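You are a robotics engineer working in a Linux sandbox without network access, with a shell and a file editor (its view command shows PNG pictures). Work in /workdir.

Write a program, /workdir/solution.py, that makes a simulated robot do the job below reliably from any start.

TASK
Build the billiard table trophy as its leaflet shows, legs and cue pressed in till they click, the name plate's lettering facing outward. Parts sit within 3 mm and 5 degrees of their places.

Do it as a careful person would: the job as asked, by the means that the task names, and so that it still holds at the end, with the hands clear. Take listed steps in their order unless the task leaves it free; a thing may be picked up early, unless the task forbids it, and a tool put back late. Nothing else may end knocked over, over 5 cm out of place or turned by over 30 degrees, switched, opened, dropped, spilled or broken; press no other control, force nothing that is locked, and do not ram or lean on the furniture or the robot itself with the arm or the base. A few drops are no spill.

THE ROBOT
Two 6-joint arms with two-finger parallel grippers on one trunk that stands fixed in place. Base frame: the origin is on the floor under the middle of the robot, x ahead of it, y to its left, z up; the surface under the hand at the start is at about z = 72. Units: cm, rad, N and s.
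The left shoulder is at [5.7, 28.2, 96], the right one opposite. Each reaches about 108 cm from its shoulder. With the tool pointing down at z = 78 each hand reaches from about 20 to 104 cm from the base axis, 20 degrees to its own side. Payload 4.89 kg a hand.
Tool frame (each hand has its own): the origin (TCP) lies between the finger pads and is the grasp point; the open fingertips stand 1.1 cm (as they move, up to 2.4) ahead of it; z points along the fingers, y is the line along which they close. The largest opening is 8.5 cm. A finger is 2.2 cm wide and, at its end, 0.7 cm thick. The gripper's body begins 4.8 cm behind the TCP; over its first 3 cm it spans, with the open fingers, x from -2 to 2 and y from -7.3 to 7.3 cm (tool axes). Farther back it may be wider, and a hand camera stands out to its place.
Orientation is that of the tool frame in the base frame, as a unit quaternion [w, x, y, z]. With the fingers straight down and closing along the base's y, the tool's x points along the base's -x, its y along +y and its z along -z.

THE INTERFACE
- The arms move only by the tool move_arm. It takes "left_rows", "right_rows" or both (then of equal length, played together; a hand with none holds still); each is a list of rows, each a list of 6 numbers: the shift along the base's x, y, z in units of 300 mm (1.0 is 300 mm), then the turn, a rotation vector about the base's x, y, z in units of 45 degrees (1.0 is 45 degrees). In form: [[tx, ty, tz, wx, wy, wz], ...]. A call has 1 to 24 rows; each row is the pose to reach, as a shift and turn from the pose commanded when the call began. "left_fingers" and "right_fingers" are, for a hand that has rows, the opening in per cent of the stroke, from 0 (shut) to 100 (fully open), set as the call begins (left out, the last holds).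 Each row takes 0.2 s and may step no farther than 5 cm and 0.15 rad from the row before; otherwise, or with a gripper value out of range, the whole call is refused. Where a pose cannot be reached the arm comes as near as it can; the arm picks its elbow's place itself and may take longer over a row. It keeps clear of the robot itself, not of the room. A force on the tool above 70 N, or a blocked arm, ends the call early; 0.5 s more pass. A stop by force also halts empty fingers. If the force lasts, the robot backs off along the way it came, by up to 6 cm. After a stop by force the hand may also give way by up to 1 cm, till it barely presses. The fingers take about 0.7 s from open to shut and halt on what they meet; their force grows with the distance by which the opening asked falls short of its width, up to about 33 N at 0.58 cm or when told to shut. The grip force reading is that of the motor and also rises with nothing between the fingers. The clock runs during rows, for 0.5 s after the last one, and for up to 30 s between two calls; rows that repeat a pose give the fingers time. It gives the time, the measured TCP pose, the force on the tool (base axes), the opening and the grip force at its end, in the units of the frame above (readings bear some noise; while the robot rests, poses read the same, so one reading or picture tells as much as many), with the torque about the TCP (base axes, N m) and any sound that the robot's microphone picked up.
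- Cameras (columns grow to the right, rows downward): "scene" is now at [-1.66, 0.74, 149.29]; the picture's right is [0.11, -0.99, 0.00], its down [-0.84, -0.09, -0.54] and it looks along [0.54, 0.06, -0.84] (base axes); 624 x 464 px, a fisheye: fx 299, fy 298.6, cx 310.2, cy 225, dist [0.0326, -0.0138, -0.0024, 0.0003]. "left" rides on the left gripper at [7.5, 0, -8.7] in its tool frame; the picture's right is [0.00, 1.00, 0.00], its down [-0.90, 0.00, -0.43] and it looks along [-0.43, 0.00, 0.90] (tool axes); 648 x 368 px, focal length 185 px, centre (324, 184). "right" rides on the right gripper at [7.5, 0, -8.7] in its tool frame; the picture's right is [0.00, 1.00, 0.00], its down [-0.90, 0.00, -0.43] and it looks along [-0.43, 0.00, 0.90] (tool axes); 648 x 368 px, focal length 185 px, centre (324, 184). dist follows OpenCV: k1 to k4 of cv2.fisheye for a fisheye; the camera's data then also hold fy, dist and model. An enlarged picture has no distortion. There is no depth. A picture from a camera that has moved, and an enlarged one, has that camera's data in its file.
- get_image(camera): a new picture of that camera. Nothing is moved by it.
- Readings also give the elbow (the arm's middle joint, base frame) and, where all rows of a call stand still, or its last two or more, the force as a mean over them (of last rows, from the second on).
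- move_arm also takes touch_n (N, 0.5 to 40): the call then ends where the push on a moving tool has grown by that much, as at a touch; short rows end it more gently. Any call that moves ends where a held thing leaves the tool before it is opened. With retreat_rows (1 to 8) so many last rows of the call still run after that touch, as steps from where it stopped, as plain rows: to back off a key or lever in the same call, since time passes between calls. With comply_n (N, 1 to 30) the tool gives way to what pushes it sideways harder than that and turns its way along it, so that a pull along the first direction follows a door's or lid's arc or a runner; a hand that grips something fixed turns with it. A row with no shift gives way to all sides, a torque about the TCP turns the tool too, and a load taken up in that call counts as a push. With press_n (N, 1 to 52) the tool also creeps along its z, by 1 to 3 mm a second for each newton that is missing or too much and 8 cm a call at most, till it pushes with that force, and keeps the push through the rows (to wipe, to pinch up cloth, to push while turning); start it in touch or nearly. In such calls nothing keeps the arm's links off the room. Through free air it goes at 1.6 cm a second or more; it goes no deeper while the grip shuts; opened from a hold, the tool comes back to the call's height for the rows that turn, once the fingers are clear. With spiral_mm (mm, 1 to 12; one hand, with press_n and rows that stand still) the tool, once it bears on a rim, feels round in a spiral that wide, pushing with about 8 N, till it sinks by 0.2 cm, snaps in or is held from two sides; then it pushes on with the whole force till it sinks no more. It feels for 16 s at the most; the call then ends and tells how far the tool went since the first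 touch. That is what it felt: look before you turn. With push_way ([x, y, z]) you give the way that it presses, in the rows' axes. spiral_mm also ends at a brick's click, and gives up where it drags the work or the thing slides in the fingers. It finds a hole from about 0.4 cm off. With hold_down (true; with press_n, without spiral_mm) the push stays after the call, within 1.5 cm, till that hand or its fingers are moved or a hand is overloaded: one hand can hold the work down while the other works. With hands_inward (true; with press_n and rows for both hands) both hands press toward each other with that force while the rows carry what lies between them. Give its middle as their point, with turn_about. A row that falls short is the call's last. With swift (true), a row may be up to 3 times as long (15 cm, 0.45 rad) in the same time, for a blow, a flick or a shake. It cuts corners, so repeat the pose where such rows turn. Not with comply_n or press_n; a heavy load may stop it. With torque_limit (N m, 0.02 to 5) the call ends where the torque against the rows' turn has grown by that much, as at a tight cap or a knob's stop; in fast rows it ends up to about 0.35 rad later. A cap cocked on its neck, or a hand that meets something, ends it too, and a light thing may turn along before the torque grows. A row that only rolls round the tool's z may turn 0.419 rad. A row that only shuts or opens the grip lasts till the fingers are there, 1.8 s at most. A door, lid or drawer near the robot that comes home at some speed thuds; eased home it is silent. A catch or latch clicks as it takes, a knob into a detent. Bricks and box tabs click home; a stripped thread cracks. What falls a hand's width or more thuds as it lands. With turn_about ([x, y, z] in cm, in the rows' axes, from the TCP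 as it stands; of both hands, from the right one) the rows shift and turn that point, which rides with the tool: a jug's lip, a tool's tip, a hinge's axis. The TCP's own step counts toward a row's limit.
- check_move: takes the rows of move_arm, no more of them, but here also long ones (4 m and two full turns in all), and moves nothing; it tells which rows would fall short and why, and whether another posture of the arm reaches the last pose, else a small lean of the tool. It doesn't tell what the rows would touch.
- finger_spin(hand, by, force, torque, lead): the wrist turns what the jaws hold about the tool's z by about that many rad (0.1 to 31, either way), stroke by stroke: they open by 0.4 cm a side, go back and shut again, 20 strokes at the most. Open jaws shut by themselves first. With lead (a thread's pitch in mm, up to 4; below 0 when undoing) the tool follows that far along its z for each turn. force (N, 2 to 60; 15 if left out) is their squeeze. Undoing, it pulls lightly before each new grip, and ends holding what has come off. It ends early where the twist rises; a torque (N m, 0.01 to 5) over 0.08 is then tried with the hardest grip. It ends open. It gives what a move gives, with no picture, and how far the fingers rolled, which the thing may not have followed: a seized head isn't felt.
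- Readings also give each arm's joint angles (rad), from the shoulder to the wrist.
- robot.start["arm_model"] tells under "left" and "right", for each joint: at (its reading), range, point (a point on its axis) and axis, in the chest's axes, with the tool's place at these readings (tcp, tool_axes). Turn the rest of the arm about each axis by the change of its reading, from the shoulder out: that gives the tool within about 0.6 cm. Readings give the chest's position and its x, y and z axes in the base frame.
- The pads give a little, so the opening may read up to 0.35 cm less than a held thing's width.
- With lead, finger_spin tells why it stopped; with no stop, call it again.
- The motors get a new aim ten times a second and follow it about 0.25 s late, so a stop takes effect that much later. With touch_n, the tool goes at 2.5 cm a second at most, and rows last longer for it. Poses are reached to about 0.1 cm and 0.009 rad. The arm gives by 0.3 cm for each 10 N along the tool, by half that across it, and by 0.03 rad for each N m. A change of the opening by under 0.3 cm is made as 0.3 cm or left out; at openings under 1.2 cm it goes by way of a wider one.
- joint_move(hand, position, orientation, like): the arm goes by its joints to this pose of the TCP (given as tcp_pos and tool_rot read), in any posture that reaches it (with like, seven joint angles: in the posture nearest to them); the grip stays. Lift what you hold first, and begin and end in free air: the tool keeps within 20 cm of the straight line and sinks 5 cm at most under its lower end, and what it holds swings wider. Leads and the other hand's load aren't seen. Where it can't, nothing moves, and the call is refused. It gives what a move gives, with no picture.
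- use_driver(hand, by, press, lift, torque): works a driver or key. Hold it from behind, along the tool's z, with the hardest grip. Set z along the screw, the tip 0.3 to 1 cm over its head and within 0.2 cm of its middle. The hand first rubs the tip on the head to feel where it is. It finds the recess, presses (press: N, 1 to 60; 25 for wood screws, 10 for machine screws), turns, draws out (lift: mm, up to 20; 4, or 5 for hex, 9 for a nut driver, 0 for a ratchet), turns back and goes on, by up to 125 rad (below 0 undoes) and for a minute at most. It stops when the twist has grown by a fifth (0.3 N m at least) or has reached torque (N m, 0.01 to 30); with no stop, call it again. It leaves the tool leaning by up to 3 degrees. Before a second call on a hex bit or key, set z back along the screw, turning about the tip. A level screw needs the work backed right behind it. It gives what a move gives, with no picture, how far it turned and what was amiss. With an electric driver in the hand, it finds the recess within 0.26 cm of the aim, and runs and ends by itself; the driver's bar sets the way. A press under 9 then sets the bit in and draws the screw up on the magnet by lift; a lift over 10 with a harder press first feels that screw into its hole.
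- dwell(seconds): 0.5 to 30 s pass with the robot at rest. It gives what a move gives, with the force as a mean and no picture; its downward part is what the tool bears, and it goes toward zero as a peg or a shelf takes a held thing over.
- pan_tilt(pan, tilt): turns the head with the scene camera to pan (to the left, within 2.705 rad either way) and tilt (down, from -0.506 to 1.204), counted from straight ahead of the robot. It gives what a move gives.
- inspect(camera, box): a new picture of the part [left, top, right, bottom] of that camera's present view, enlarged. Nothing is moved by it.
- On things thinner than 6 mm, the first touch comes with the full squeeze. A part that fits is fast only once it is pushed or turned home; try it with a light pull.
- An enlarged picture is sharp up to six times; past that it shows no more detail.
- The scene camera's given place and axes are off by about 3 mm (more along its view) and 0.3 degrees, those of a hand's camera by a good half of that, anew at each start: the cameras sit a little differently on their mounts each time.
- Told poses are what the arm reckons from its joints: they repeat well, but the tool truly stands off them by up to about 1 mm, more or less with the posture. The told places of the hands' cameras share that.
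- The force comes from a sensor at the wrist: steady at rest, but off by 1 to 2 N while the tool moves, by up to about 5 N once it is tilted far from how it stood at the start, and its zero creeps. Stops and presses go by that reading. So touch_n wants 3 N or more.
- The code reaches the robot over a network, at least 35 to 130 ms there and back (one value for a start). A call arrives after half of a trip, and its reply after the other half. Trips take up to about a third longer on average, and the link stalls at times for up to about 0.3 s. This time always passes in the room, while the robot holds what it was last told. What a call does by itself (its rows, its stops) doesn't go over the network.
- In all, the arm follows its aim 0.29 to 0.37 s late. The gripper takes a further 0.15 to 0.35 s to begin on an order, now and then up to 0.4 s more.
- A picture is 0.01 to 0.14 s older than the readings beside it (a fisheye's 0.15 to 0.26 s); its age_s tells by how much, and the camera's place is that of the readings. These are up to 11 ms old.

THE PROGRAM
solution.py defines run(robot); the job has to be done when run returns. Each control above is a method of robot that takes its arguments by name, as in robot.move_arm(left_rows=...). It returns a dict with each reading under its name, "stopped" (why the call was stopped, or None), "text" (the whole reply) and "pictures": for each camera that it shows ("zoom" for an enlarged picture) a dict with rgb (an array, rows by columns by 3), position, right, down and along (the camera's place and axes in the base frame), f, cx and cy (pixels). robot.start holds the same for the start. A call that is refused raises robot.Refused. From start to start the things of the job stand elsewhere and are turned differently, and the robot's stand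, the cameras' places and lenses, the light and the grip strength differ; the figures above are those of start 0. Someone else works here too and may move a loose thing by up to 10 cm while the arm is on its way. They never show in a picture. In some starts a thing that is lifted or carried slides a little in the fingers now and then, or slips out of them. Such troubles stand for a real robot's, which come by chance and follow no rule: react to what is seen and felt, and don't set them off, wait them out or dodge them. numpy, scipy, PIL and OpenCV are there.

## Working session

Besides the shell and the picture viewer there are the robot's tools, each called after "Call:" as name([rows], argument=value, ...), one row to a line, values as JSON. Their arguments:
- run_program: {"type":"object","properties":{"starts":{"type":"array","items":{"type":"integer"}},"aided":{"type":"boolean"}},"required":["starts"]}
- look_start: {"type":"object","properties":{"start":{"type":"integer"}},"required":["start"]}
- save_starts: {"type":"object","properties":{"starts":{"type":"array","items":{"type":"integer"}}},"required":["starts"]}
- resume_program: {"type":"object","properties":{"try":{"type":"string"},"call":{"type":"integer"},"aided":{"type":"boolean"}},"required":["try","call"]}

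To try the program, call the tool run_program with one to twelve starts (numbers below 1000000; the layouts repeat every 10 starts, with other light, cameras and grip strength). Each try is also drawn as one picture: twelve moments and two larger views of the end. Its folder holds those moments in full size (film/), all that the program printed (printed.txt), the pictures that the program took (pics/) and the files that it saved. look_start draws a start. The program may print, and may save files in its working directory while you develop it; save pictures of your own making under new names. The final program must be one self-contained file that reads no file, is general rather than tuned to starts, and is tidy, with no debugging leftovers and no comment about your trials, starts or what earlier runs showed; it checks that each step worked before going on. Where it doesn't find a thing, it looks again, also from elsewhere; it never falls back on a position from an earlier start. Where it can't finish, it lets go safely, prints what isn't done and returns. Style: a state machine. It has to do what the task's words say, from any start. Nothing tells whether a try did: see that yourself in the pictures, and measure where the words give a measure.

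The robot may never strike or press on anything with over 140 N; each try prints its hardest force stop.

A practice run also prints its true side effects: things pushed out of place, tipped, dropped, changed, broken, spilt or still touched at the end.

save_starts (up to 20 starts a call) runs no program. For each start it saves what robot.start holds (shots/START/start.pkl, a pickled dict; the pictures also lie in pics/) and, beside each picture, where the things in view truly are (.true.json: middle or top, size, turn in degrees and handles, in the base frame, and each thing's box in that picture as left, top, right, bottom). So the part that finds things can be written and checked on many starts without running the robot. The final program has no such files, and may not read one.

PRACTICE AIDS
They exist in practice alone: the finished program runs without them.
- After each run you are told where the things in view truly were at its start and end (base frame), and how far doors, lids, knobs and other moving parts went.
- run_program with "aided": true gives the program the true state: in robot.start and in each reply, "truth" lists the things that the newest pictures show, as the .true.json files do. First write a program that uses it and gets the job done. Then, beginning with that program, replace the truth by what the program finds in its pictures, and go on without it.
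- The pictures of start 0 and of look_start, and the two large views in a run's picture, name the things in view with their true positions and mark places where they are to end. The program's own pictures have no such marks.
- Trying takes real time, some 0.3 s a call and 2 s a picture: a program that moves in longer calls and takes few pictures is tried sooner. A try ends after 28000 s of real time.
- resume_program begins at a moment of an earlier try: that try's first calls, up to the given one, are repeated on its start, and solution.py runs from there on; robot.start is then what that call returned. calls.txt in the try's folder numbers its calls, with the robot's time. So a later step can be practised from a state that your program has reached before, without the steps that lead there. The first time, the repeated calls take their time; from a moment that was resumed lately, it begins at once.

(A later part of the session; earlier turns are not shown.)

```bash
cd /workdir; cat src/a_head.py src/b_shapes.py
```

```text
"""Builds the billiard table trophy with two arms.

Lengths are in cm and angles in rad.  A pose is a 4 x 4 matrix.  Every thing on the bench has a
small solid model; the models are found in the pictures by colour and fitted to the edges there,
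and the same models tell which grips and paths are free.
"""
from dataclasses import dataclass, field
from enum import Enum, auto
from functools import cached_property, lru_cache
from itertools import product, takewhile

import cv2
import numpy as np
from scipy.ndimage import maximum_filter1d
from scipy.optimize import least_squares
from scipy.spatial.transform import Rotation

BENCH_Z = 72.0
X, Y, Z = np.eye(3)
deg = np.radians
CLOCK, KEEP = [0, 0], [0]  # DBG
import time, pickle  # DBG
np.set_printoptions(precision=2, suppress=True, linewidth=200)  # DBG
def note(*a): open('log.txt', 'a').write('%3d %5.1f ' % (CLOCK[1], CLOCK[0]) + ' '.join('%.2f' % x if isinstance(x, (float, np.floating)) else ps(x) if getattr(x, 'shape', 0) == (4, 4) else str(x) for x in a) + '\n')  # DBG
def ps(T): return '(%.2f %.2f %.2f | %.1f %.1f %.1f)' % (*T[:3, 3], *Rotation.from_matrix(T[:3, :3]).as_euler('xyz', degrees=True))  # DBG


# ---------------------------------------------------------------------------- poses

def pose(place=(0, 0, 0), turn=(0, 0, 0)):
    """The pose with this place and this rotation vector."""
    T = np.eye(4)
    T[:3, :3] = Rotation.from_rotvec(turn).as_matrix()
    T[:3, 3] = place
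    return T


def flat(x, y, z, yaw=0.0):
    return pose((x, y, z), (0, 0, yaw))


def inv(T):
    out = np.eye(4)
    out[:3, :3] = T[:3, :3].T
    out[:3, 3] = -T[:3, :3].T @ T[:3, 3]
    return out


def carry(T, points):
    return np.asarray(points, float) @ T[:3, :3].T + T[:3, 3]


def turn_of(T):
    return Rotation.from_matrix(T[:3, :3]).as_rotvec()


def yaw_of(T):
    return np.arctan2(T[1, 0], T[0, 0])


def shifted(T, shift):
    return pose(shift) @ T


def raised(T, height):
    return shifted(T, height * Z)


def unit(v):
    v = np.asarray(v, float)
    return v / np.maximum(np.linalg.norm(v, axis=-1, keepdims=True), 1e-9)


def dot(a, b):
    return np.einsum('...k,...k->...', a, b)


def gap_between(A, B):
    """Distance and angle between two poses."""
    return np.linalg.norm(A[:3, 3] - B[:3, 3]), np.linalg.norm(turn_of(A @ inv(B)))


def frange(low, high, step):
    """Evenly spread values from low to high, no farther apart than step."""
    return np.linspace(low, high, int(np.ceil(abs(high - low) / step - 1e-9)) + 1)


# ---------------------------------------------------------------------------- solid models

BENCH, BLUE, WOOD, BLACK, BRASS, PALE, RED, IVORY, GREEN = range(9)
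BOX, ROUND, SPHERE = range(3)


class Solids:
    """Boxes, cylinders and spheres, kept in arrays for distances and lines of sight."""

    def __init__(self, poses=(), halves=(), kinds=()):
        self.poses = np.reshape(poses, (-1, 4, 4))
        self.halves = np.reshape(halves, (-1, 3))
        self.kinds = np.asarray(kinds, int)

    def __add__(self, other):
        return Solids(np.concatenate([self.poses, other.poses]), np.vstack([self.halves, other.halves]),
                      np.concatenate([self.kinds, other.kinds]))

    def at(self, T):
        return Solids(T @ self.poses, self.halves, self.kinds)

    def only(self, keep):
        return Solids(self.poses[keep], self.halves[keep], self.kinds[keep])

    def local(self, points):
        return (points[None] - self.poses[:, None, :3, 3]) @ self.poses[:, :3, :3]

    def distances(self, points):
        """Signed distance of each point (columns) from each solid (rows)."""
        q = np.abs(self.local(points))
        turned, ball = self.kinds == ROUND, self.kinds == SPHERE
        q[turned, :, 0], q[turned, :, 1] = np.hypot(q[turned, :, 0], q[turned, :, 1]), -99
        q[ball, :, 0], q[ball, :, 1:] = np.linalg.norm(q[ball], axis=2), -99
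        q -= self.halves[:, None]
        inside = np.minimum(np.maximum(np.maximum(q[..., 0], q[..., 1]), q[..., 2]), 0)
        np.maximum(q, 0, out=q)
        return np.sqrt(dot(q, q)) + inside

    @cached_property
    def bounds(self):
        extent = np.einsum('nij,nj->ni', np.abs(self.poses[:, :3, :3]), self.halves)
        return self.poses[:, :3, 3] - extent, self.poses[:, :3, 3] + extent

    def clearance(self, balls, most=2.0):
        """The least room between the solids and the balls (rows of middle and radius), up to most."""
        points, reach = balls[:, :3], balls[:, 3:] + most
        low, high = self.bounds
        some = np.flatnonzero(np.all((low < (points + reach).max(0)) & (high > (points - reach).min(0)), axis=1))
        close = np.ones((len(some), len(points)), bool)
        for k in range(3):
            close &= (low[some, k, None] < points[:, k] + reach[:, 0]) & (high[some, k, None] > points[:, k] - reach[:, 0])
        if not close.any():
            return most
        balls = balls[close.any(0)]
        return min(most, (self.only(some[close.any(1)]).distances(balls[:, :3]) - balls[:, 3]).min())

    def near(self, point, reach):
        return self.only(self.distances(np.array([point]))[:, 0] < reach)

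    def hide(self, points, eye, shrink=0.05):
        """Which of the points are hidden from the eye."""
        start = self.local(points)
        ray = self.local(eye[None]) - start + 1e-9
        half = self.halves[:, None] - shrink
        a, b = (-half - start) / ray, (half - start) / ray
        enter, leave = np.minimum(a, b).max(2), np.maximum(a, b).min(2)
        for kind, axes in ((ROUND, 2), (SPHERE, 3)):
            k = self.kinds == kind
            s, r = start[k, :, :axes], ray[k, :, :axes]
            middle = -dot(s, r) / dot(r, r)
            chord = middle ** 2 - (dot(s, s) - half[k, :, 0] ** 2) / dot(r, r)
            chord = np.sign(chord) * np.sqrt(np.abs(chord))
            enter[k], leave[k] = np.maximum(enter[k], middle - chord), np.minimum(leave[k], middle + chord)
        return (np.maximum(enter, 0) < np.minimum(leave, 1)).any(0)


class Shape:
    """A thing's model: its solids, the edges that a camera can see, and points of its skin.

    A row of `edges` holds a point, the edge's direction, the normals of the two faces that meet
    there and their colour.  A row of `skin` holds a point, its normal and its colour.
    """

    def __init__(self, spacing=0.3):
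        self.spacing = spacing
        self.solids = Solids()
        self.edges = np.zeros((0, 13))
        self.skin = np.zeros((0, 7))
        self.cones = np.zeros((0, 6))
        self.radius = None

    @staticmethod
    def rows(points, *columns):
        return np.hstack([points] + [np.broadcast_to(c, (len(points), np.shape(c)[-1])) for c in columns])

    def add_edges(self, points, along, normal_a, normal_b, colour):
        self.edges = np.vstack([self.edges, self.rows(points, along, normal_a, normal_b, [colour])])

    def add_skin(self, points, normal, colour):
        self.skin = np.vstack([self.skin, self.rows(points, normal, [colour])])

    def middles(self, half, step):
        count = max(1, int(round(2 * half / step)))
        return ((np.arange(count) + 0.5) / count * 2 - 1) * half

    def box(self, xs, ys, zs, colour, frame=np.eye(4), solid=True):
        low, high = np.transpose([xs, ys, zs])
        T, half = frame @ pose((low + high) / 2), (high - low) / 2
        axes, middle = T[:3, :3].T, T[:3, 3]
        for i, j, k in ((0, 1, 2), (1, 2, 0), (2, 0, 1)):
            line = middle + self.middles(half[i], self.spacing)[:, None] * axes[i]
            for a in (-1, 1):
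                for b in (-1, 1):
                    points = line + a * half[j] * axes[j] + b * half[k] * axes[k]
                    self.add_edges(points, axes[i], a * axes[j], b * axes[k], colour)
            u, v = np.meshgrid(self.middles(half[j], 2 * self.spacing), self.middles(half[k], 2 * self.spacing))
            face = middle + u.reshape(-1, 1) * axes[j] + v.reshape(-1, 1) * axes[k]
            for a in (-1, 1):
                self.add_skin(face + a * half[i] * axes[i], a * axes[i], colour)
        if solid:
            self.solids += Solids(T, half, [BOX])
        return self

    def ring(self, radius):
        angles = self.middles(np.pi, min(0.55, self.spacing / radius))
        return np.column_stack([np.cos(angles), np.sin(angles), 0 * angles])

    def lathe(self, x, y, profile, colour):
        """A turned body on an upright axis; the profile lists (z, radius) from below."""
        foot = np.array([x, y, 0.0])
        slopes = [(r1 - r0) / (z1 - z0) for (z0, r0), (z1, r1) in zip(profile, profile[1:])]
        for i, (z, r) in enumerate(profile):
            out = self.ring(r)
            below = unit(out - slopes[i - 1] * Z) if i else -Z + 0 * out
            above = unit(out - slopes[i] * Z) if i < len(slopes) else Z + 0 * out
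            if above[0, 2] > below[0, 2]:
                self.add_edges(foot + z * Z + r * out, np.cross(Z, out), below, above, colour)
        for (z0, r0), (z1, r1), slope in zip(profile, profile[1:], slopes):
            for z in (z0 + z1) / 2 + self.middles((z1 - z0) / 2, self.spacing):
                r = r0 + slope * (z - z0)
                out = self.ring(r)[::2]
                self.cones = np.vstack([self.cones, (x, y, z, r, slope, colour)])
                self.add_skin(foot + z * Z + r * out, unit(out - slope * Z), colour)
            count = int(abs(r1 - r0) / 0.16) + 1
            for share in (np.arange(count) + 0.5) / count:
                r = r0 + (r1 - r0) * share
                self.solids += Solids(pose((x, y, z0 + (z1 - z0) * share)), (r, r, (z1 - z0) / 2 / count), [ROUND])
        return self

    def spot(self, x, y, z, radius, colour):
        """A hole or a dot in a face of this colour that looks up."""
        out, middle = self.ring(radius), np.array([x, y, z])
        self.add_edges(middle + radius * out, np.cross(Z, out), Z, Z - 0.01 * out, colour)
        self.skin = self.skin[np.linalg.norm(self.skin[:, :3] - middle, axis=1) > radius + 0.1]
        return self

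    def slot(self, y, z, half_length, half_width, colour):
        line = np.array([0, y, z]) + self.middles(half_length, self.spacing)[:, None] * X
        for side in (-1, 1):
            self.add_edges(line + side * half_width * Y, X, Z, Z - 0.01 * side * Y, colour)
            self.add_edges(np.array([[side * half_length, y, z]]), Y, Z, Z - 0.01 * side * X, colour)
        self.skin = self.skin[np.linalg.norm(self.skin[:, None, :3] - line, axis=2).min(1) > half_width + 0.1]
        return self

    def sphere(self, radius, colour):
        self.radius, self.colour = radius, colour
        self.solids += Solids(np.eye(4), [radius] * 3, [SPHERE])
        for z in self.middles(1, 0.25):
            out = self.ring(1)[::2] * np.sqrt(1 - z * z) + z * Z
            self.add_skin(radius * out, out, colour)
        poles = np.vstack([np.eye(3), -np.eye(3)])
        self.add_skin(radius * poles, poles, colour)
        return self

    def add(self, other, T):
        """Takes in another model, standing upright at this pose."""
        for name, ways in (('edges', (3, 6, 9)), ('skin', (3,)), ('cones', ())):
            rows = getattr(other, name).copy()
            rows[:, :3] = carry(T, rows[:, :3])
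            for k in ways:
                rows[:, k:k + 3] = rows[:, k:k + 3] @ T[:3, :3].T
            setattr(self, name, np.vstack([getattr(self, name), rows]))
        self.solids += other.solids.at(T)
        return self

    def done(self):
        """Drops the edges and skin that lie in seams."""
        point, a, b = self.edges[:, :3], self.edges[:, 6:9], self.edges[:, 9:12]
        boxes = self.solids.only(self.solids.kinds == BOX)
        if len(boxes.kinds):
            seam = [boxes.distances(point + 0.05 * side).min(0) < -0.01 for side in (a - b, b - a, a + b)]
            self.edges = self.edges[~np.any(seam, 0)]
            self.skin = self.skin[boxes.distances(self.skin[:, :3] + 0.05 * self.skin[:, 3:6]).min(0) > 0]
        self.points = np.vstack([self.skin[:, :3], self.edges[::2, :3]])
        self.low, self.high = self.points.min(0), self.points.max(0)
        self.middle = (self.low + self.high) / 2
        self.size = np.linalg.norm(self.points - self.middle, axis=1).max()
        return self

    def outline(self, eye):
        """The edges as seen from the eye: rows of point, direction, outward way, colour, weight."""
        if self.radius:
            distance, toward = np.linalg.norm(eye), unit(eye)
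            u = unit(np.cross(toward, [0.3, 0.5, 0.1]))
            out = self.ring(2) @ np.array([u, np.cross(toward, u), toward])
            share = self.radius / distance
            points = self.radius * (share * toward + np.sqrt(1 - share ** 2) * out)
            return self.rows(points, np.cross(toward, out), out, [self.colour], [1])
        point, along, a, b, colour = np.split(self.edges, [3, 6, 9, 12], axis=1)
        sight = unit(eye - point)
        face_a, face_b, sharp = dot(a, sight), dot(b, sight), dot(a, b)
        front, back = np.maximum(face_a, face_b), np.minimum(face_a, face_b)
        marking, crease = sharp > 0.9999, back > 0.05
        weight = np.where(marking, front > 0.2, np.where(crease, 0.3 * (sharp < 0.5), front > 0.0))
        outward = np.where(marking[:, None], unit(b - a), a + b)
        found = [self.rows(point, along, outward, colour, weight[:, None])[weight > 0]]
        x, y, z, r, slope, colour = self.cones.T
        cosine = (r + slope * (eye[2] - z)) / (np.hypot(eye[0] - x, eye[1] - y) + 1e-9)
        for side in (-1, 1):
            angle = np.arctan2(eye[1] - y, eye[0] - x) + side * np.arccos(np.clip(cosine, -1, 1))
            out = np.column_stack([np.cos(angle), np.sin(angle), 0 * angle])
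            points = np.column_stack([x, y, z]) + r[:, None] * out
            rows = self.rows(points, unit(Z + slope[:, None] * out), out, colour[:, None], [1])
            found.append(rows[np.abs(cosine) < 0.98])
        return np.vstack(found)


def pin(top, foot):
    return [(foot, 0.295), (top - 0.15, 0.295), (top, 0.18)]


def both(half):
    return -half, half


def plinth_shape():
    shape = Shape(0.4).box(both(12), both(8.2), (0, PLINTH_TOP), PALE)
    for x, y in LEG_HOLES + [CUE_HOLE]:
        shape.spot(x, y, PLINTH_TOP, 0.6, PALE)
    return shape.slot(SLOT_Y, PLINTH_TOP, 4.05, 0.19, PALE).done()


def holder_shape():
    shape = Shape(0.4).box(both(7.18), both(13.48), (0, HOLDER_TOP), PALE)
    for x, y in HOLDER_LEG_HOLES + HOLDER_BALL_HOLES:
        shape.spot(x, y, HOLDER_TOP, 0.7, PALE)
    return shape.done()


def leg_shape():
    body = [(1.2, 1.07), (1.56, 1.095), (1.92, 0.835), (2.7, 0.915), (3.65, 1.13), (LEG_SHOULDER, 1.14)]
    shape = Shape(0.2).lathe(0, 0, [(0, 0.455), (0.16, 0.58), (1.2, 0.58)], WOOD).lathe(0, 0, body, WOOD)
    return shape.lathe(0, 0, pin(6.2, LEG_SHOULDER), BRASS).done()


def beam_shape():
    shape = Shape().box(both(8.98), both(0.9), (0, BEAM_TOP), BLACK)
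    for side in (-1, 1):
        shape.spot(6.6 * side, 0, BEAM_TOP, 0.36, BLACK).lathe(8.2 * side, 0, pin(3.8, BEAM_TOP), BRASS)
    return shape.lathe(0, 0, pin(2.35, BEAM_TOP), BRASS).done()


def slate_shape(half_width, pin_x, ball_hole):
    shape = Shape().box(both(half_width), both(5.3), (0, 0.9), BLUE).spot(*ball_hole, 0.9, 0.7, BLUE)
    return shape.spot(pin_x, 4.4, 0.9, 0.36, BLUE).spot(pin_x, -4.4, 0.9, 0.36, BLUE).done()


def rail_shape(lower, upper, half_width, cushion, holes, dots):
    """A rail along x with its cushion toward +y."""
    shape = Shape(0.25).box(both(lower), both(half_width), (0, 0.7), WOOD)
    shape.box(both(upper), both(half_width), (0.7, 1.4), WOOD)
    shape.box(both(cushion), (half_width, half_width + 0.4), (0.35, 1.27), BLUE)
    for x in both(holes):
        shape.spot(x, 0, 1.4 if upper > lower else 0.7, 0.36, WOOD)
    for x in dots:
        shape.spot(x, 0, 1.4, 0.12, WOOD)
    return shape.done()


def cue_shape():
    shape = Shape().lathe(0, 0, [(0, 0.455), (0.16, 0.58), (1.2, 0.58)], BRASS).lathe(0, 0, [(1.2, 0.75), (1.5, 0.75)], BRASS)
    shape.lathe(0, 0, [(1.5, 0.59), (6.75, 0.54)], WOOD).lathe(0, 0, [(6.75, 0.54), (13.6, 0.25)], BRASS)
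    return shape.lathe(0, 0, [(13.6, 0.25), (14.1, 0.25)], PALE).lathe(0, 0, [(14.1, 0.24), (14.3, 0.24)], BLUE).done()


def bead_shape(colour):
    return Shape().lathe(0, 0, [(0, 1.4), (0.45, 1.77), (1.35, 1.77), (1.8, 1.4)], colour).spot(0, 0, 1.8, 0.45, colour).done()


def bar_shape():
    shape = Shape(0.5).box(both(9.47), both(2.89), (0, 1.42), WOOD)
    for x in (-6.1, 0, 6.1):
        shape.spot(x, 0, 1.42, 0.36, WOOD)
    return shape.done()


def abacus_shape():
    shape = Shape(0.6).box(both(12), both(4.5), (0, 0.8), PALE).box(both(9.4), both(2.9), (0.8, 2.2), WOOD)
    for x in (-6.1, 0, 6.1):
        shape.lathe(x, 0, [(2.2, 0.35), (19, 0.35)], BENCH)
    return shape.done()


PLINTH_TOP, HOLDER_TOP, LEG_SHOULDER, BEAM_TOP = 2.6, 1.8, 5.2, 1.6
LEG_HOLES = [(-6.6, 5.8), (6.6, 5.8), (-6.6, -3.0), (6.6, -3.0)]
CUE_HOLE, SLOT_Y = (10.4, -6.2), -6.4
HOLDER_LEG_HOLES = [(-3, -11), (3, -11), (-3, -5), (3, -5)]
HOLDER_BALL_HOLES = [(-5.2, 1), (0, 1), (5.2, 1)]

BALLS = ('white ball', 'red ball', 'yellow ball')
TURNED = ('leg', 'cue')
SHAPES = {
    'plinth': plinth_shape(),
    'holder': holder_shape(),
    'leg': leg_shape(),
    'beam': beam_shape(),
    'middle slate': slate_shape(2.88, 0, (0, 0)),
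    'end slate': slate_shape(2.98, 2.2, (-1.0, -1.4)),
    'short rail': rail_shape(5.29, 3.39, 0.78, 2.99, 4.4, 1.7 * np.arange(-1, 2)),
    'long rail': rail_shape(7.29, 8.99, 0.88, 6.83, 8.2, 1.8 * np.arange(-3, 4)),
    'white ball': Shape().sphere(1.1, IVORY).done(),
    'red ball': Shape().sphere(1.1, RED).done(),
    'yellow ball': Shape().sphere(1.1, BRASS).done(),
    'plate': Shape(0.25).box(both(3.98), both(0.16), (0, 3.78), BRASS).done(),
    'cue': cue_shape(),
    'leaflet': Shape(1.0).box(both(21), (0, 0.3), (0, 29.7), PALE, pose((0, 0, 0.2), (-deg(30), 0, 0))).done(),
    'score board': Shape(0.6).box(both(9.0), both(2.4), (0, 1.95), PALE).box(both(7.7), both(0.2), (1.95, 16.3), GREEN).done(),
    'abacus': abacus_shape(),
    'bar': bar_shape(),
    'nut': Shape().lathe(0, 0, [(0, 1.39), (1, 1.39)], BRASS).spot(0, 0, 1, 0.35, BRASS).done(),
    'white bead': bead_shape(IVORY),
    'red bead': bead_shape(RED),
    'yellow bead': bead_shape(BRASS),
}
```

```bash
cd /workdir; cat src/c_vision.py src/d_find.py
```

```text
# ---------------------------------------------------------------------------- pictures

COLOUR_MODEL = np.array([
    # colour, share, then mean and spread of log(red/green), log(blue/green) and log(green), the bench's being 0
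    (BENCH, 0.87, -0.01, 0.01, 0.05, 0.03, 0.05, 0.10),
    (BENCH, 0.13, 0.08, -0.21, -0.18, 0.04, 0.10, 0.13),
    (BLUE, 0.51, -1.12, 0.77, -0.38, 0.14, 0.05, 0.14),
    (BLUE, 0.25, -0.85, 0.65, -0.33, 0.11, 0.05, 0.12),
    (BLUE, 0.24, -0.58, 0.61, -1.16, 0.30, 0.15, 0.41),
    (WOOD, 0.24, 0.26, -0.19, -0.81, 0.05, 0.14, 0.25),
    (WOOD, 0.21, 0.36, -0.58, -0.99, 0.05, 0.25, 0.25),
    (WOOD, 0.18, 0.45, -1.37, -1.25, 0.05, 0.29, 0.29),
    (WOOD, 0.17, 0.12, 0.04, -0.51, 0.06, 0.09, 0.20),
    (WOOD, 0.12, -0.06, 0.20, -0.09, 0.06, 0.06, 0.19),
    (WOOD, 0.08, 0.52, -0.73, -2.02, 0.09, 0.23, 0.25),
    (BLACK, 0.54, -0.05, 0.15, -0.90, 0.04, 0.06, 0.33),
    (BLACK, 0.36, 0.31, -0.69, -1.97, 0.06, 0.12, 0.24),
    (BLACK, 0.10, 0.17, -0.45, -1.43, 0.06, 0.23, 0.30),
    (BRASS, 0.40, 0.14, -1.29, -0.56, 0.04, 0.37, 0.28),
    (BRASS, 0.29, 0.26, -2.13, -0.51, 0.07, 0.47, 0.21),
    (BRASS, 0.21, 0.05, -0.40, -0.26, 0.05, 0.22, 0.34),
    (BRASS, 0.10, 0.29, -1.00, -1.26, 0.08, 0.48, 0.40),
    (PALE, 0.77, -0.17, 0.25, 0.18, 0.03, 0.05, 0.14),
    (PALE, 0.16, 0.09, -0.23, -0.67, 0.06, 0.20, 0.28),
    (PALE, 0.07, -0.12, 0.16, -0.79, 0.04, 0.07, 0.40),
    (RED, 0.67, 1.61, -0.82, -1.95, 0.39, 0.48, 0.35),
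    (RED, 0.33, 0.87, -0.44, -1.09, 0.24, 0.54, 0.34),
    (IVORY, 0.72, -0.14, 0.20, 0.16, 0.04, 0.06, 0.15),
    (IVORY, 0.28, 0.00, -0.04, -0.30, 0.09, 0.19, 0.24),
    (GREEN, 1.00, -0.70, -0.42, -1.60, 0.15, 0.15, 0.30),
])


def colour_table():
    """For each step of red/green, blue/green and brightness, how likely each colour is."""
    steps = np.stack(np.meshgrid(*[np.arange(n) for n in COLOUR_STEPS], indexing='ij'), -1)
    features = (steps / COLOUR_SCALE + COLOUR_LOW).astype(np.float32)
    table = np.zeros(COLOUR_STEPS + (GREEN + 1,), np.float32)
    for colour, share, *figures in COLOUR_MODEL:
        off = (features - figures[:3]) / figures[3:]
        table[..., int(colour)] += share ** 0.5 / np.prod(figures[3:]) * (1 + dot(off, off) / 9) ** -4.5
    return (table / table.max(-1, keepdims=True)) ** 0.4


COLOUR_STEPS, COLOUR_SCALE, COLOUR_LOW = (100, 72, 24), np.array([36, 22, 6.5]), np.array([-1.3, -2.1, -3.0])
COLOUR_TABLE = colour_table()


def bench_colour(rgb):
    """The colour that the bench has in a picture; all other colours are judged against it."""
    pixels = rgb.reshape(-1, 3) + 4.0
    red, blue = np.log(pixels[:, 0] / pixels[:, 1]), np.log(pixels[:, 2] / pixels[:, 1])
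    like = (red > 0.1) & (red < 0.45) & (blue > -0.7) & (blue < -0.15) & (pixels[:, 1] > 90)
    return np.median(pixels[like], axis=0) - 4 if like.sum() > 500 else np.array([185.0, 145.0, 100.0])


def merged(tiles, focal):
    """One picture made of several enlarged parts of the same view."""
    spans = [(np.array([[0, 0], t['rgb'].shape[1::-1]]) - [t['cx'], t['cy']]) * focal / t['f'] for t in tiles]
    low, high = np.floor(np.min(spans, axis=(0, 1))), np.ceil(np.max(spans, axis=(0, 1)))
    size = tuple((high - low).astype(int))
    rgb = np.zeros(size[::-1] + (3,), np.uint8)
    for tile, span in zip(tiles, spans):
        scale = focal / tile['f']
        warp = np.column_stack([scale * np.eye(2), span[0] - low + (scale - 1) / 2])
        cv2.warpAffine(tile['rgb'], warp, size, rgb, cv2.INTER_LINEAR, cv2.BORDER_TRANSPARENT)
    return dict(tiles[0], rgb=rgb, f=focal, cx=-low[0], cy=-low[1])


class View:
    """A pinhole picture and the pose of its camera (x right, y down, z along the view)."""

    def __init__(self, picture, bench, correction=np.eye(4), blockers=Solids()):
        axes = np.column_stack([picture[name] for name in ('right', 'down', 'along')])
        self.told = pose(picture['position'], Rotation.from_matrix(axes).as_rotvec())
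        self.camera = self.told @ correction
        self.focal = picture['f']
        self.centre = np.array([picture['cx'], picture['cy']]) - 0.5
        self.image = cv2.GaussianBlur(picture['rgb'].astype(np.float32), (0, 0), 0.8)
        self.size = np.array(self.image.shape[1::-1])
        self.bench, self.blockers = bench, blockers
        self.id = CLOCK[1]  # DBG

    @cached_property
    def cells(self):
        """Each pixel's row in the table of colours."""
        red, green, blue = cv2.split(np.log(cv2.blur(self.image, (3, 3)) / self.bench.astype(np.float32) + 0.04))
        index = 0
        for feature, low, scale, steps in zip((red - green, blue - green, green), COLOUR_LOW, COLOUR_SCALE, COLOUR_STEPS):
            index = index * steps + np.clip(np.rint((feature - low) * scale), 0, steps - 1).astype(np.int32)
        return index

    def spots(self, pixels):
        return tuple(np.clip(np.rint(pixels[..., k]), 0, self.size[k] - 1).astype(int) for k in (1, 0))

    def match(self, points, colour):
        """How well the picture shows this colour at these points, from 0 to 1."""
        return self.match_at(self.project(points), colour)

    def match_at(self, pixels, colour):
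        return COLOUR_TABLE.reshape(-1, GREEN + 1)[self.cells[self.spots(pixels)], colour] * self.shows(pixels, 0)

    def contrast(self, points, others):
        step = self.image[self.spots(self.project(points))] - self.image[self.spots(self.project(others))]
        return np.minimum(np.sqrt(dot(step, step)) / 50, 1)

    @property
    def eye(self):
        return self.camera[:3, 3]

    def project(self, points):
        q = (points - self.eye) @ self.camera[:3, :3]
        return self.centre + self.focal * q[..., :2] / np.maximum(q[..., 2:], 0.5)

    def shows(self, pixels, margin=3):
        return np.all((pixels > margin) & (pixels < self.size - 1 - margin), axis=-1)

    def on_level(self, pixel, z):
        ray = self.camera[:3, :3] @ np.append((np.asarray(pixel) - self.centre) / self.focal, 1)
        return self.eye + ray * (z - self.eye[2]) / ray[2]

    def sample(self, image, pixels):
        pixels = pixels.astype(np.float32)
        return cv2.remap(image, pixels[..., 0], pixels[..., 1], cv2.INTER_LINEAR, borderMode=cv2.BORDER_REPLICATE)


@dataclass
class Fit:
    """A model's fitted pose, the share of its edges found there, and the pose's uncertainty."""
    pose: np.ndarray
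    quality: float = 0.0
    seen: float = 0.0
    error: np.ndarray = field(default_factory=lambda: np.full(6, np.inf))
    marks: list = field(default_factory=list)


class EdgeSearch:
    """The edges of a model at one pose, and how sharply the pictures change across each of them."""
    STEP = 0.5
    BIAS = 0.5          # px by which blur moves the sharpest edge toward its dark side

    def __init__(self, shape, T, views, blockers, frame, reach):
        parts = [self.gather(shape, T, view, blockers, frame) for view in views]
        self.views, self.parts = views, parts
        self.rates = np.vstack([p['rates'] for p in parts])
        self.weight = np.concatenate([p['weight'] for p in parts])
        self.whole = max(p['whole'] for p in parts)
        self.count = len(self.weight)
        if self.count:
            self.spread = np.linalg.norm(self.rates * reach, axis=1)
            half = int(np.clip(2.5 * np.percentile(self.spread, 90) + 5, 6, 90) / self.STEP)
            self.offsets = np.arange(-half, half + 1) * self.STEP
            profiles = [self.profiles(view, part) for view, part in zip(views, parts) if len(part['weight'])]
            self.strength, self.lean, self.suited = np.concatenate(profiles, axis=1)

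    @staticmethod
    def gather(shape, T, view, blockers, frame):
        eye = carry(inv(T), view.eye)
        rows = shape.outline(eye)
        if not shape.radius:
            rows = rows[~shape.solids.hide(rows[:, :3] + 0.12 * unit(eye - rows[:, :3]), eye)]
        whole = rows[:, 10].sum()
        points = carry(T, rows[:, :3])
        keep = view.shows(view.project(points), 5)
        beside = points + 0.1 * unit(rows[:, 6:9]) @ T[:3, :3].T
        keep[keep] = ~(blockers + view.blockers).hide(beside[keep] + 0.05 * unit(view.eye - points[keep]), view.eye, 0)
        rows, points = rows[keep], points[keep]
        pixels = view.project(points)
        along, outward = (view.project(points + 0.01 * rows[:, k:k + 3] @ T[:3, :3].T) - pixels for k in (3, 6))
        normal = unit(along)[:, ::-1] * [1, -1]
        normal *= np.where(dot(normal, outward) < 0, -1, 1)[:, None]
        pull = np.column_stack([dot(normal, view.project(points + 0.01 * axis) - pixels) * 100 for axis in np.eye(3)])
        rates = np.hstack([pull @ frame[:3, :3], np.cross(points - frame[:3, 3], pull) @ frame[:3, :3]])
        return dict(points=points, pixels=pixels, normal=normal, rates=rates, colour=rows[:, 9].astype(int),
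                    weight=rows[:, 10], plain=rows[:, 10] < 1, whole=whole)

    def profiles(self, view, part):
        normal = part['normal'][:, None]
        line = part['pixels'][:, None] + self.offsets[None, :, None] * normal
        across = normal[..., ::-1] * [1, -1]
        colours = sum(view.sample(view.image, line + k * across) for k in (-1.5, 0, 1.5)) / 3
        change, lean = np.zeros((2,) + line.shape[:2])
        change[:, 2:-2] = np.linalg.norm(colours[:, 4:] - colours[:, :-4], axis=2)
        light = colours.sum(2) + 15
        lean[:, 4:-4] = (light[:, :-8] - light[:, 8:]) / (light[:, :-8] + light[:, 8:])
        own = view.match_at(line, part['colour'][:, None])
        suited = (0.3 + 0.7 * np.roll(own, 6, axis=1)) * (1 - 0.35 * np.roll(own, -6, axis=1))
        return change / (change + 18) * view.shows(line, 1), lean, np.where(part['plain'][:, None], 1, suited)

    def scores(self, steps, slack):
        """How well each of these changes of the pose puts the model's edges on those of the pictures."""
        width = max(1, int(round(slack / self.STEP)))
        table = cv2.blur(maximum_filter1d(self.strength * self.suited, width + 1, axis=1), (width | 1, 1))
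        index = np.rint(steps @ self.rates.T / self.STEP).astype(int) + len(self.offsets) // 2
        return table[np.arange(self.count), np.clip(index, 0, len(self.offsets) - 1)] @ self.weight

    def best_step(self, reach, rng):
        """A search by chance over the changes of pose, narrowed round the best ones."""
        centres, width = np.zeros((1, 6)), 1.0
        spread = np.median(self.spread)
        while True:
            count = 2500 if width == 1 else 800
            steps = np.vstack([centres, centres[rng.integers(len(centres), size=count)]
                               + rng.normal(size=(count, 6)) * reach * width])
            score = self.scores(steps, 0.35 * width * spread) / self.weight.sum()
            score -= 0.004 * np.sum((steps / reach) ** 2, axis=1)
            centres = steps[np.argsort(-score)[:12]]
            if width * spread < 1.5:
                return centres[0]
            width *= 0.45

    def nearest(self, step, window):
        """For each edge, the offset and strength of the best mark near where this step puts it."""
        s, rows = self.strength, np.arange(self.count)
        peak = np.zeros(s.shape, bool)
        peak[:, 1:-1] = (s[:, 1:-1] >= s[:, :-2]) & (s[:, 1:-1] > s[:, 2:])
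        merit = peak * s * np.exp(-0.5 * ((self.offsets - (self.rates @ step)[:, None]) / window) ** 2)
        k = np.clip(merit.argmax(1), 1, s.shape[1] - 2)
        left, middle, right = s[rows, k - 1], s[rows, k], s[rows, k + 1]
        fine = np.clip((left - right) / np.minimum(2 * (left - 2 * middle + right), -1e-9), -0.5, 0.5)
        return self.offsets[k] + fine * self.STEP - self.BIAS * self.lean[rows, k], middle * (merit.max(1) > 0)


def fit_shape(shape, guess, views, sigma, blockers=Solids(), frame=None, rounds=3):
    """Fits a model to the pictures, starting from a guess.

    sigma tells how far off the guess may be, along and about the axes of frame.
    """
    if frame is None:
        frame = pose(carry(guess, shape.middle))
    sigma = np.maximum(sigma, 1e-5)
    rng = np.random.default_rng(0)
    total = np.zeros(6)

    def moved(change):
        return frame @ pose(change[:3], change[3:]) @ inv(frame) @ guess

    for turn in range(rounds):
        reach = sigma * (1, 0.25, 0.0)[min(turn, 2)] + 1e-6
        edges = EdgeSearch(shape, moved(total), views, blockers, frame @ pose(total[:3]), reach)
        if edges.count < 8:
            return Fit(guess)
        step = edges.best_step(reach, rng) if turn < 2 else np.zeros(6)
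        for window in (3.0, 2.0, 1.5, 1.2):
            offsets, strength = edges.nearest(step, window)
            for _ in range(2):
                miss = offsets - edges.rates @ step
                weight = edges.weight * np.clip(strength / 0.6, 0, 1) ** 2 / (1 + (2 * miss / window) ** 2) ** 2
                trust = weight / (0.5 ** 2 * max(1, weight.sum() / 60))
                pull = edges.rates.T * trust
                if shape.radius:        # a ball's outline swells or shrinks with the light, so its size tells little
                    pull -= np.outer(pull.sum(1), trust) / (trust.sum() + 1)
                    miss -= np.clip(np.median(miss), -1.5, 1.5)
                normal = pull @ edges.rates + np.diag(sigma ** -2)
                step = np.linalg.solve(normal, pull @ offsets - total / sigma ** 2)
        total += step
    found = np.clip((strength - 0.2) / 0.25, 0, 1) * np.exp(-0.5 * (miss / 1.3) ** 2)
    marks, first = [], 0
    for part in edges.parts:
        rows = slice(first, first + len(part['weight']))
        marks.append((carry(inv(moved(total - step)), part['points']), part['pixels'] + offsets[rows, None] * part['normal'],
                      part['normal'], weight[rows]))
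        first = rows.stop
    seen = min(1.0, edges.weight.sum() / edges.whole)
    if views[0].focal != 1400: pickle.dump(dict(call=CLOCK[1], views=[(v.id, v.camera, v.bench, vars(v.blockers)) for v in views], kind=next((k for k, s in SHAPES.items() if s is shape), getattr(shape, 'tag', '?')), guess=guess, pose=moved(total), sigma=sigma, frame=frame, blockers=vars(blockers)), open('fits.pkl', 'ab')) if KEEP[0] else 0  # DBG
    return Fit(moved(total), found @ edges.weight / edges.weight.sum(), seen, np.sqrt(np.diag(np.linalg.inv(normal))), marks)


def camera_error(views, fits):
    """How a hand's camera truly sits, and the plinth's pose, from the plinth's edges in several views."""
    start = fits[0].pose
    sigma = np.array([0.2] * 3 + [0.004] * 3 + [1, 1, 0.05, 0.002, 0.002, 0.1] + [0.03] * 3 * len(views))
    start = flat(*start[:2, 3], BENCH_Z, yaw_of(start))

    def misses(values):
        error, plinth, drifts = pose(*values[:6].reshape(2, 3)), start @ pose(*values[6:12].reshape(2, 3)), values[12:].reshape(-1, 3)
        rows = [values / sigma]
        for view, fit, drift in zip(views, fits, drifts):
            points, pixels, normals, weights = fit.marks[0]
            view.camera = shifted(view.told, drift) @ error
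            rows.append(dot(view.project(carry(plinth, points)) - pixels, normals) * np.sqrt(60 * weights / weights.sum()) / 0.5)
        return np.concatenate(rows)

    values = least_squares(misses, 0 * sigma, x_scale=sigma).x
    note('  drifts', values[12:], 'cost', np.sum(misses(values) ** 2))  # DBG
    return pose(*values[:6].reshape(2, 3)), start @ pose(*values[6:12].reshape(2, 3))


# ---------------------------------------------------------------------------- finding things

@dataclass(eq=False)
class Thing:
    kind: str
    pose: np.ndarray
    merit: float = 0.0
    seen: float = 0.0
    exact: bool = False         # measured from close by
    misses: int = 0             # how often the fingers have failed to take it

    @property
    def shape(self):
        return SHAPES[self.kind]

    @property
    def solids(self):
        return self.shape.solids.at(self.pose)

    @property
    def middle(self):
        return carry(self.pose, self.shape.middle)

    @property
    def points(self):
        return carry(self.pose, self.shape.points)


def solids_of(things):
    return sum((thing.solids for thing in things), Solids())


def resting(kind, turn=(0, 0, 0)):
    """The pose of a thing turned so, with its middle over the origin and its lowest point on z = 0."""
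    T = pose(turn=turn) @ pose(-SHAPES[kind].middle)
    return shifted(T, -carry(T, SHAPES[kind].points)[:, 2].min() * Z)


@lru_cache(maxsize=None)
def probes(kind, sight):
    """Points that must show a model's colours, and pairs of points that lie across its outline."""
    shape, rng = SHAPES[kind], np.random.default_rng(0)
    eye = shape.middle + 1e5 * unit(sight)
    facing, colours = shape.skin[:, 3:6] @ unit(sight), shape.skin[:, 6].astype(int)
    shown = (facing > 0.25) & ~shape.solids.hide(shape.skin[:, :3] + 0.15 * shape.skin[:, 3:6], eye)
    share = shown * facing / np.sqrt(np.bincount(colours, shown)[colours] + 1) + 1e-9
    skin = shape.skin[rng.choice(len(share), 64, p=share / share.sum())]
    rim = shape.outline(eye)
    across = unit(np.cross(rim[:, 3:6], sight))
    across *= np.sign(dot(across, rim[:, 6:9]))[:, None] * grid_step(kind)
    outside = ~shape.solids.hide(rim[:, :3] + across - 3 * shape.size * unit(sight), eye)
    pick = rng.permutation(np.flatnonzero(outside))[:48]
    return skin[:, :3], skin[:, 6].astype(int), (rim[:, :3] - 0.7 * across)[pick], (rim[:, :3] + across)[pick]


def grid_step(kind):
    return float(np.clip(np.sort(SHAPES[kind].high - SHAPES[kind].low)[1] / 6, 0.4, 1.0))


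def bench_grid(area, step):
    """Points on the bench's level over an area, given by its lowest and highest x and y."""
    xs, ys = np.meshgrid(*(frange(low, high, step) for low, high in zip(*area)))
    return np.stack([xs, ys, np.full(xs.shape, BENCH_Z)], -1)


def bench_area(view):
    """The part of the bench that the arms reach, from its front and right edges on."""
    points = bench_grid(REACHED_AREA, 1.0)
    bare = cv2.morphologyEx((view.match(points, BENCH) > 0.7).astype(np.uint8), cv2.MORPH_OPEN, np.ones((5, 5)))
    labels = cv2.connectedComponents(bare)[1]
    top = points[labels == 1 + np.bincount(labels.ravel(), minlength=2)[1:].argmax()]
    return np.array([top[:, :2].min(0), REACHED_AREA[1]]) if len(top) > 300 else REACHED_AREA


def proposals(kind, rest, view, area, blockers, count):
    """The poses on the bench within the area where the colours suit the model best."""
    shape, step = SHAPES[kind], grid_step(kind)
    seeds = bench_grid(area, step)
    main = np.bincount(shape.skin[:, 6].astype(int)).argmax()
    hits = view.match(seeds + carry(rest, shape.middle), main).astype(np.float32)
    seeds = seeds[cv2.dilate(hits, np.ones((3, 3))) > 0.45]
    middles = seeds + carry(rest, shape.middle)
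    seeds = seeds[~blockers.hide(middles + 3 * (view.eye - middles) / (view.eye - middles)[:, 2:], view.eye)]
    extent = np.linalg.norm(carry(rest, shape.points)[:, :2], axis=1).max()
    swing = 0.3 if kind in FACING_THE_ROBOT else np.pi
    yaws = [0.0] if extent < 2 else frange(-swing, swing, min(0.25, 1.5 * step / extent))[1:] - np.pi / 2
    patches = np.rint(3 * unit(view.eye - seeds)[:, :2]) @ [1, 10]
    found = [np.zeros((0, 5))]
    for patch in np.unique(patches):
        places = seeds[patches == patch]
        toward = unit(view.eye - places.mean(0))
        for yaw in yaws:
            T = flat(0, 0, 0, yaw) @ rest
            skin, colours, inner, outer = probes(kind, tuple(np.rint(3 * toward @ T[:3, :3])))
            skin, inner, outer = carry(T, skin), carry(T, inner), carry(T, outer)
            at = places[view.match(places[:, None] + skin[:12], colours[:12]).mean(1) > 0.35][:, None]
            score = view.match(at + skin, colours).mean(1) * view.contrast(at + inner, at + outer).mean(1)
            found.append(np.column_stack([score, at[:, 0], np.full(len(at), yaw)])[score > 0.15])
    found, best = np.vstack(found), []
    while len(found) and len(best) < count:
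        _, x, y, z, yaw = found[found[:, 0].argmax()]
        best.append(flat(x, y, z, yaw) @ rest)
        apart = np.hypot(found[:, 1] - x, found[:, 2] - y) > max(1.3, 0.35 * extent)
        found = found[apart | (np.cos(found[:, 4] - yaw) < 0.93)]
    return best


def support_level(thing, others):
    """The height of the highest flat top under the thing's middle."""
    level = BENCH_Z
    for other in others:
        if other.kind in SUPPORTS and other is not thing:
            x, y, _ = carry(inv(other.pose), thing.middle)
            if abs(x) < other.shape.high[0] + 0.1 and abs(y) < other.shape.high[1] + 0.1:
                level = max(level, other.pose[2, 3] + other.shape.high[2])
    return level


def judged(kind, guess, views, sigma, others, frame=None):
    """The model fitted from this guess, with a merit for its edges and colours.

    A frame is given for a held part, whose colours count less in the shade of the hand.
    """
    shape = SHAPES[kind]
    blockers = solids_of(others)
    blockers = blockers.only(blockers.distances(np.linspace(carry(guess, shape.middle), views[0].eye, 25)).min(1) < shape.size + 3)
    fit = fit_shape(shape, guess, views, sigma, blockers, frame)
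    thing, matches, shares = Thing(kind, fit.pose), [], []
    for view in views:
        skin, colours = probes(kind, tuple(np.rint(3 * unit(view.eye - thing.middle) @ fit.pose[:3, :3])))[:2]
        skin = carry(fit.pose, skin)
        shown = view.shows(view.project(skin)) & ~(blockers + view.blockers).hide(skin + 0.2 * unit(view.eye - skin), view.eye)
        matches += list(view.match(skin[shown], colours[shown]))
        shares.append(shown.mean())
    thing.seen = min(fit.seen, 1.2 * max(shares))
    if len(matches) > 5:
        colours = np.mean(matches) if frame is None else 0.5 + 0.5 * np.mean(matches)
        thing.merit = fit.quality ** 1.5 * colours * min(1.0, 0.2 + 1.5 * thing.seen)
    return thing


def lettering(view, T, heights):
    """Whether the face that the plate turns to the camera has dark marks between these heights."""
    x, z = np.meshgrid(frange(-3, 3, 0.04), frange(*heights, 0.04))
    y = np.full(x.shape, 0.16 * np.sign(carry(inv(T), view.eye)[1]))
    face = view.sample(view.image[..., 0], view.project(carry(T, np.stack([x, y, z], -1))))
    dark = np.mean(face < 0.85 * cv2.morphologyEx(face, cv2.MORPH_CLOSE, np.ones((1, 11))))
    note('  lettering', heights, dark)  # DBG
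    return dark > 0.07


def read_plate(view, T):
    """The plate's pose, turned so that the lettering is where the model has it: on the upper part of its -y face."""
    upper = lettering(view, T, (2.5, 3.5))
    lower = not upper and T[2, 2] < 0.7 and lettering(view, T, (0.3, 1.3))
    if lower:
        T = T @ pose(SHAPES['plate'].high[2] * Z, np.pi * Y)
    return T if (upper or lower) == (carry(inv(T), view.eye)[1] < 0) else T @ flat(0, 0, 0, np.pi)


def overlaps(thing, others):
    """Whether the thing would be in a place where another one is."""
    if thing.kind == 'leaflet' and any(o.kind == thing.kind and np.linalg.norm(o.middle - thing.middle) < 35 for o in others):
        return True
    near = solids_of(other for other in others if other is not thing).near(thing.middle, thing.shape.size)
    if not len(near.kinds):
        return False
    core = thing.middle + 0.5 * (thing.points - thing.middle)
    return np.mean(near.distances(core).min(0) < -0.05) > 0.1 or np.mean(near.distances(thing.points).min(0) < -0.5) > 0.05


def search(kinds, turn, view, area, others, count):
    """Things of these kinds that lie turned so, on the bench or on a flat top; the best first."""
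    levels = sorted({0.0} | {round(o.shape.high[2], 1) for o in others if o.kind in SUPPORTS})
    tall = solids_of(other for other in others if other.shape.size > 10) + view.blockers
    found = []
    for kind in kinds:
        sigma = np.array([1.3, 1.3, 0, 0, 0, 1.5 / SHAPES[kind].size]) * grid_step(kind) + [0, 0, 0.05, 0.003, 0.003, 0]
        for guess in proposals(kind, resting(kind, turn), view, area, tall, count):
            toward = view.eye - carry(guess, SHAPES[kind].middle)
            for level in levels if SHAPES[kind].size < 10 else [0.0]:
                raised = Thing(kind, shifted(guess, toward * level / toward[2]))
                if abs(support_level(raised, others) - BENCH_Z - level) < 0.3 and not overlaps(raised, others):
                    found.append(judged(kind, raised.pose, [view], sigma, others))
    return sorted(found, key=lambda thing: -thing.merit)


SUPPORTS = ('plinth', 'holder', 'middle slate', 'end slate', 'bar')
FACING_THE_ROBOT = ('leaflet', 'abacus')
REACHED_AREA = np.array([(15.0, -65.0), (114.0, 80.0)])
```

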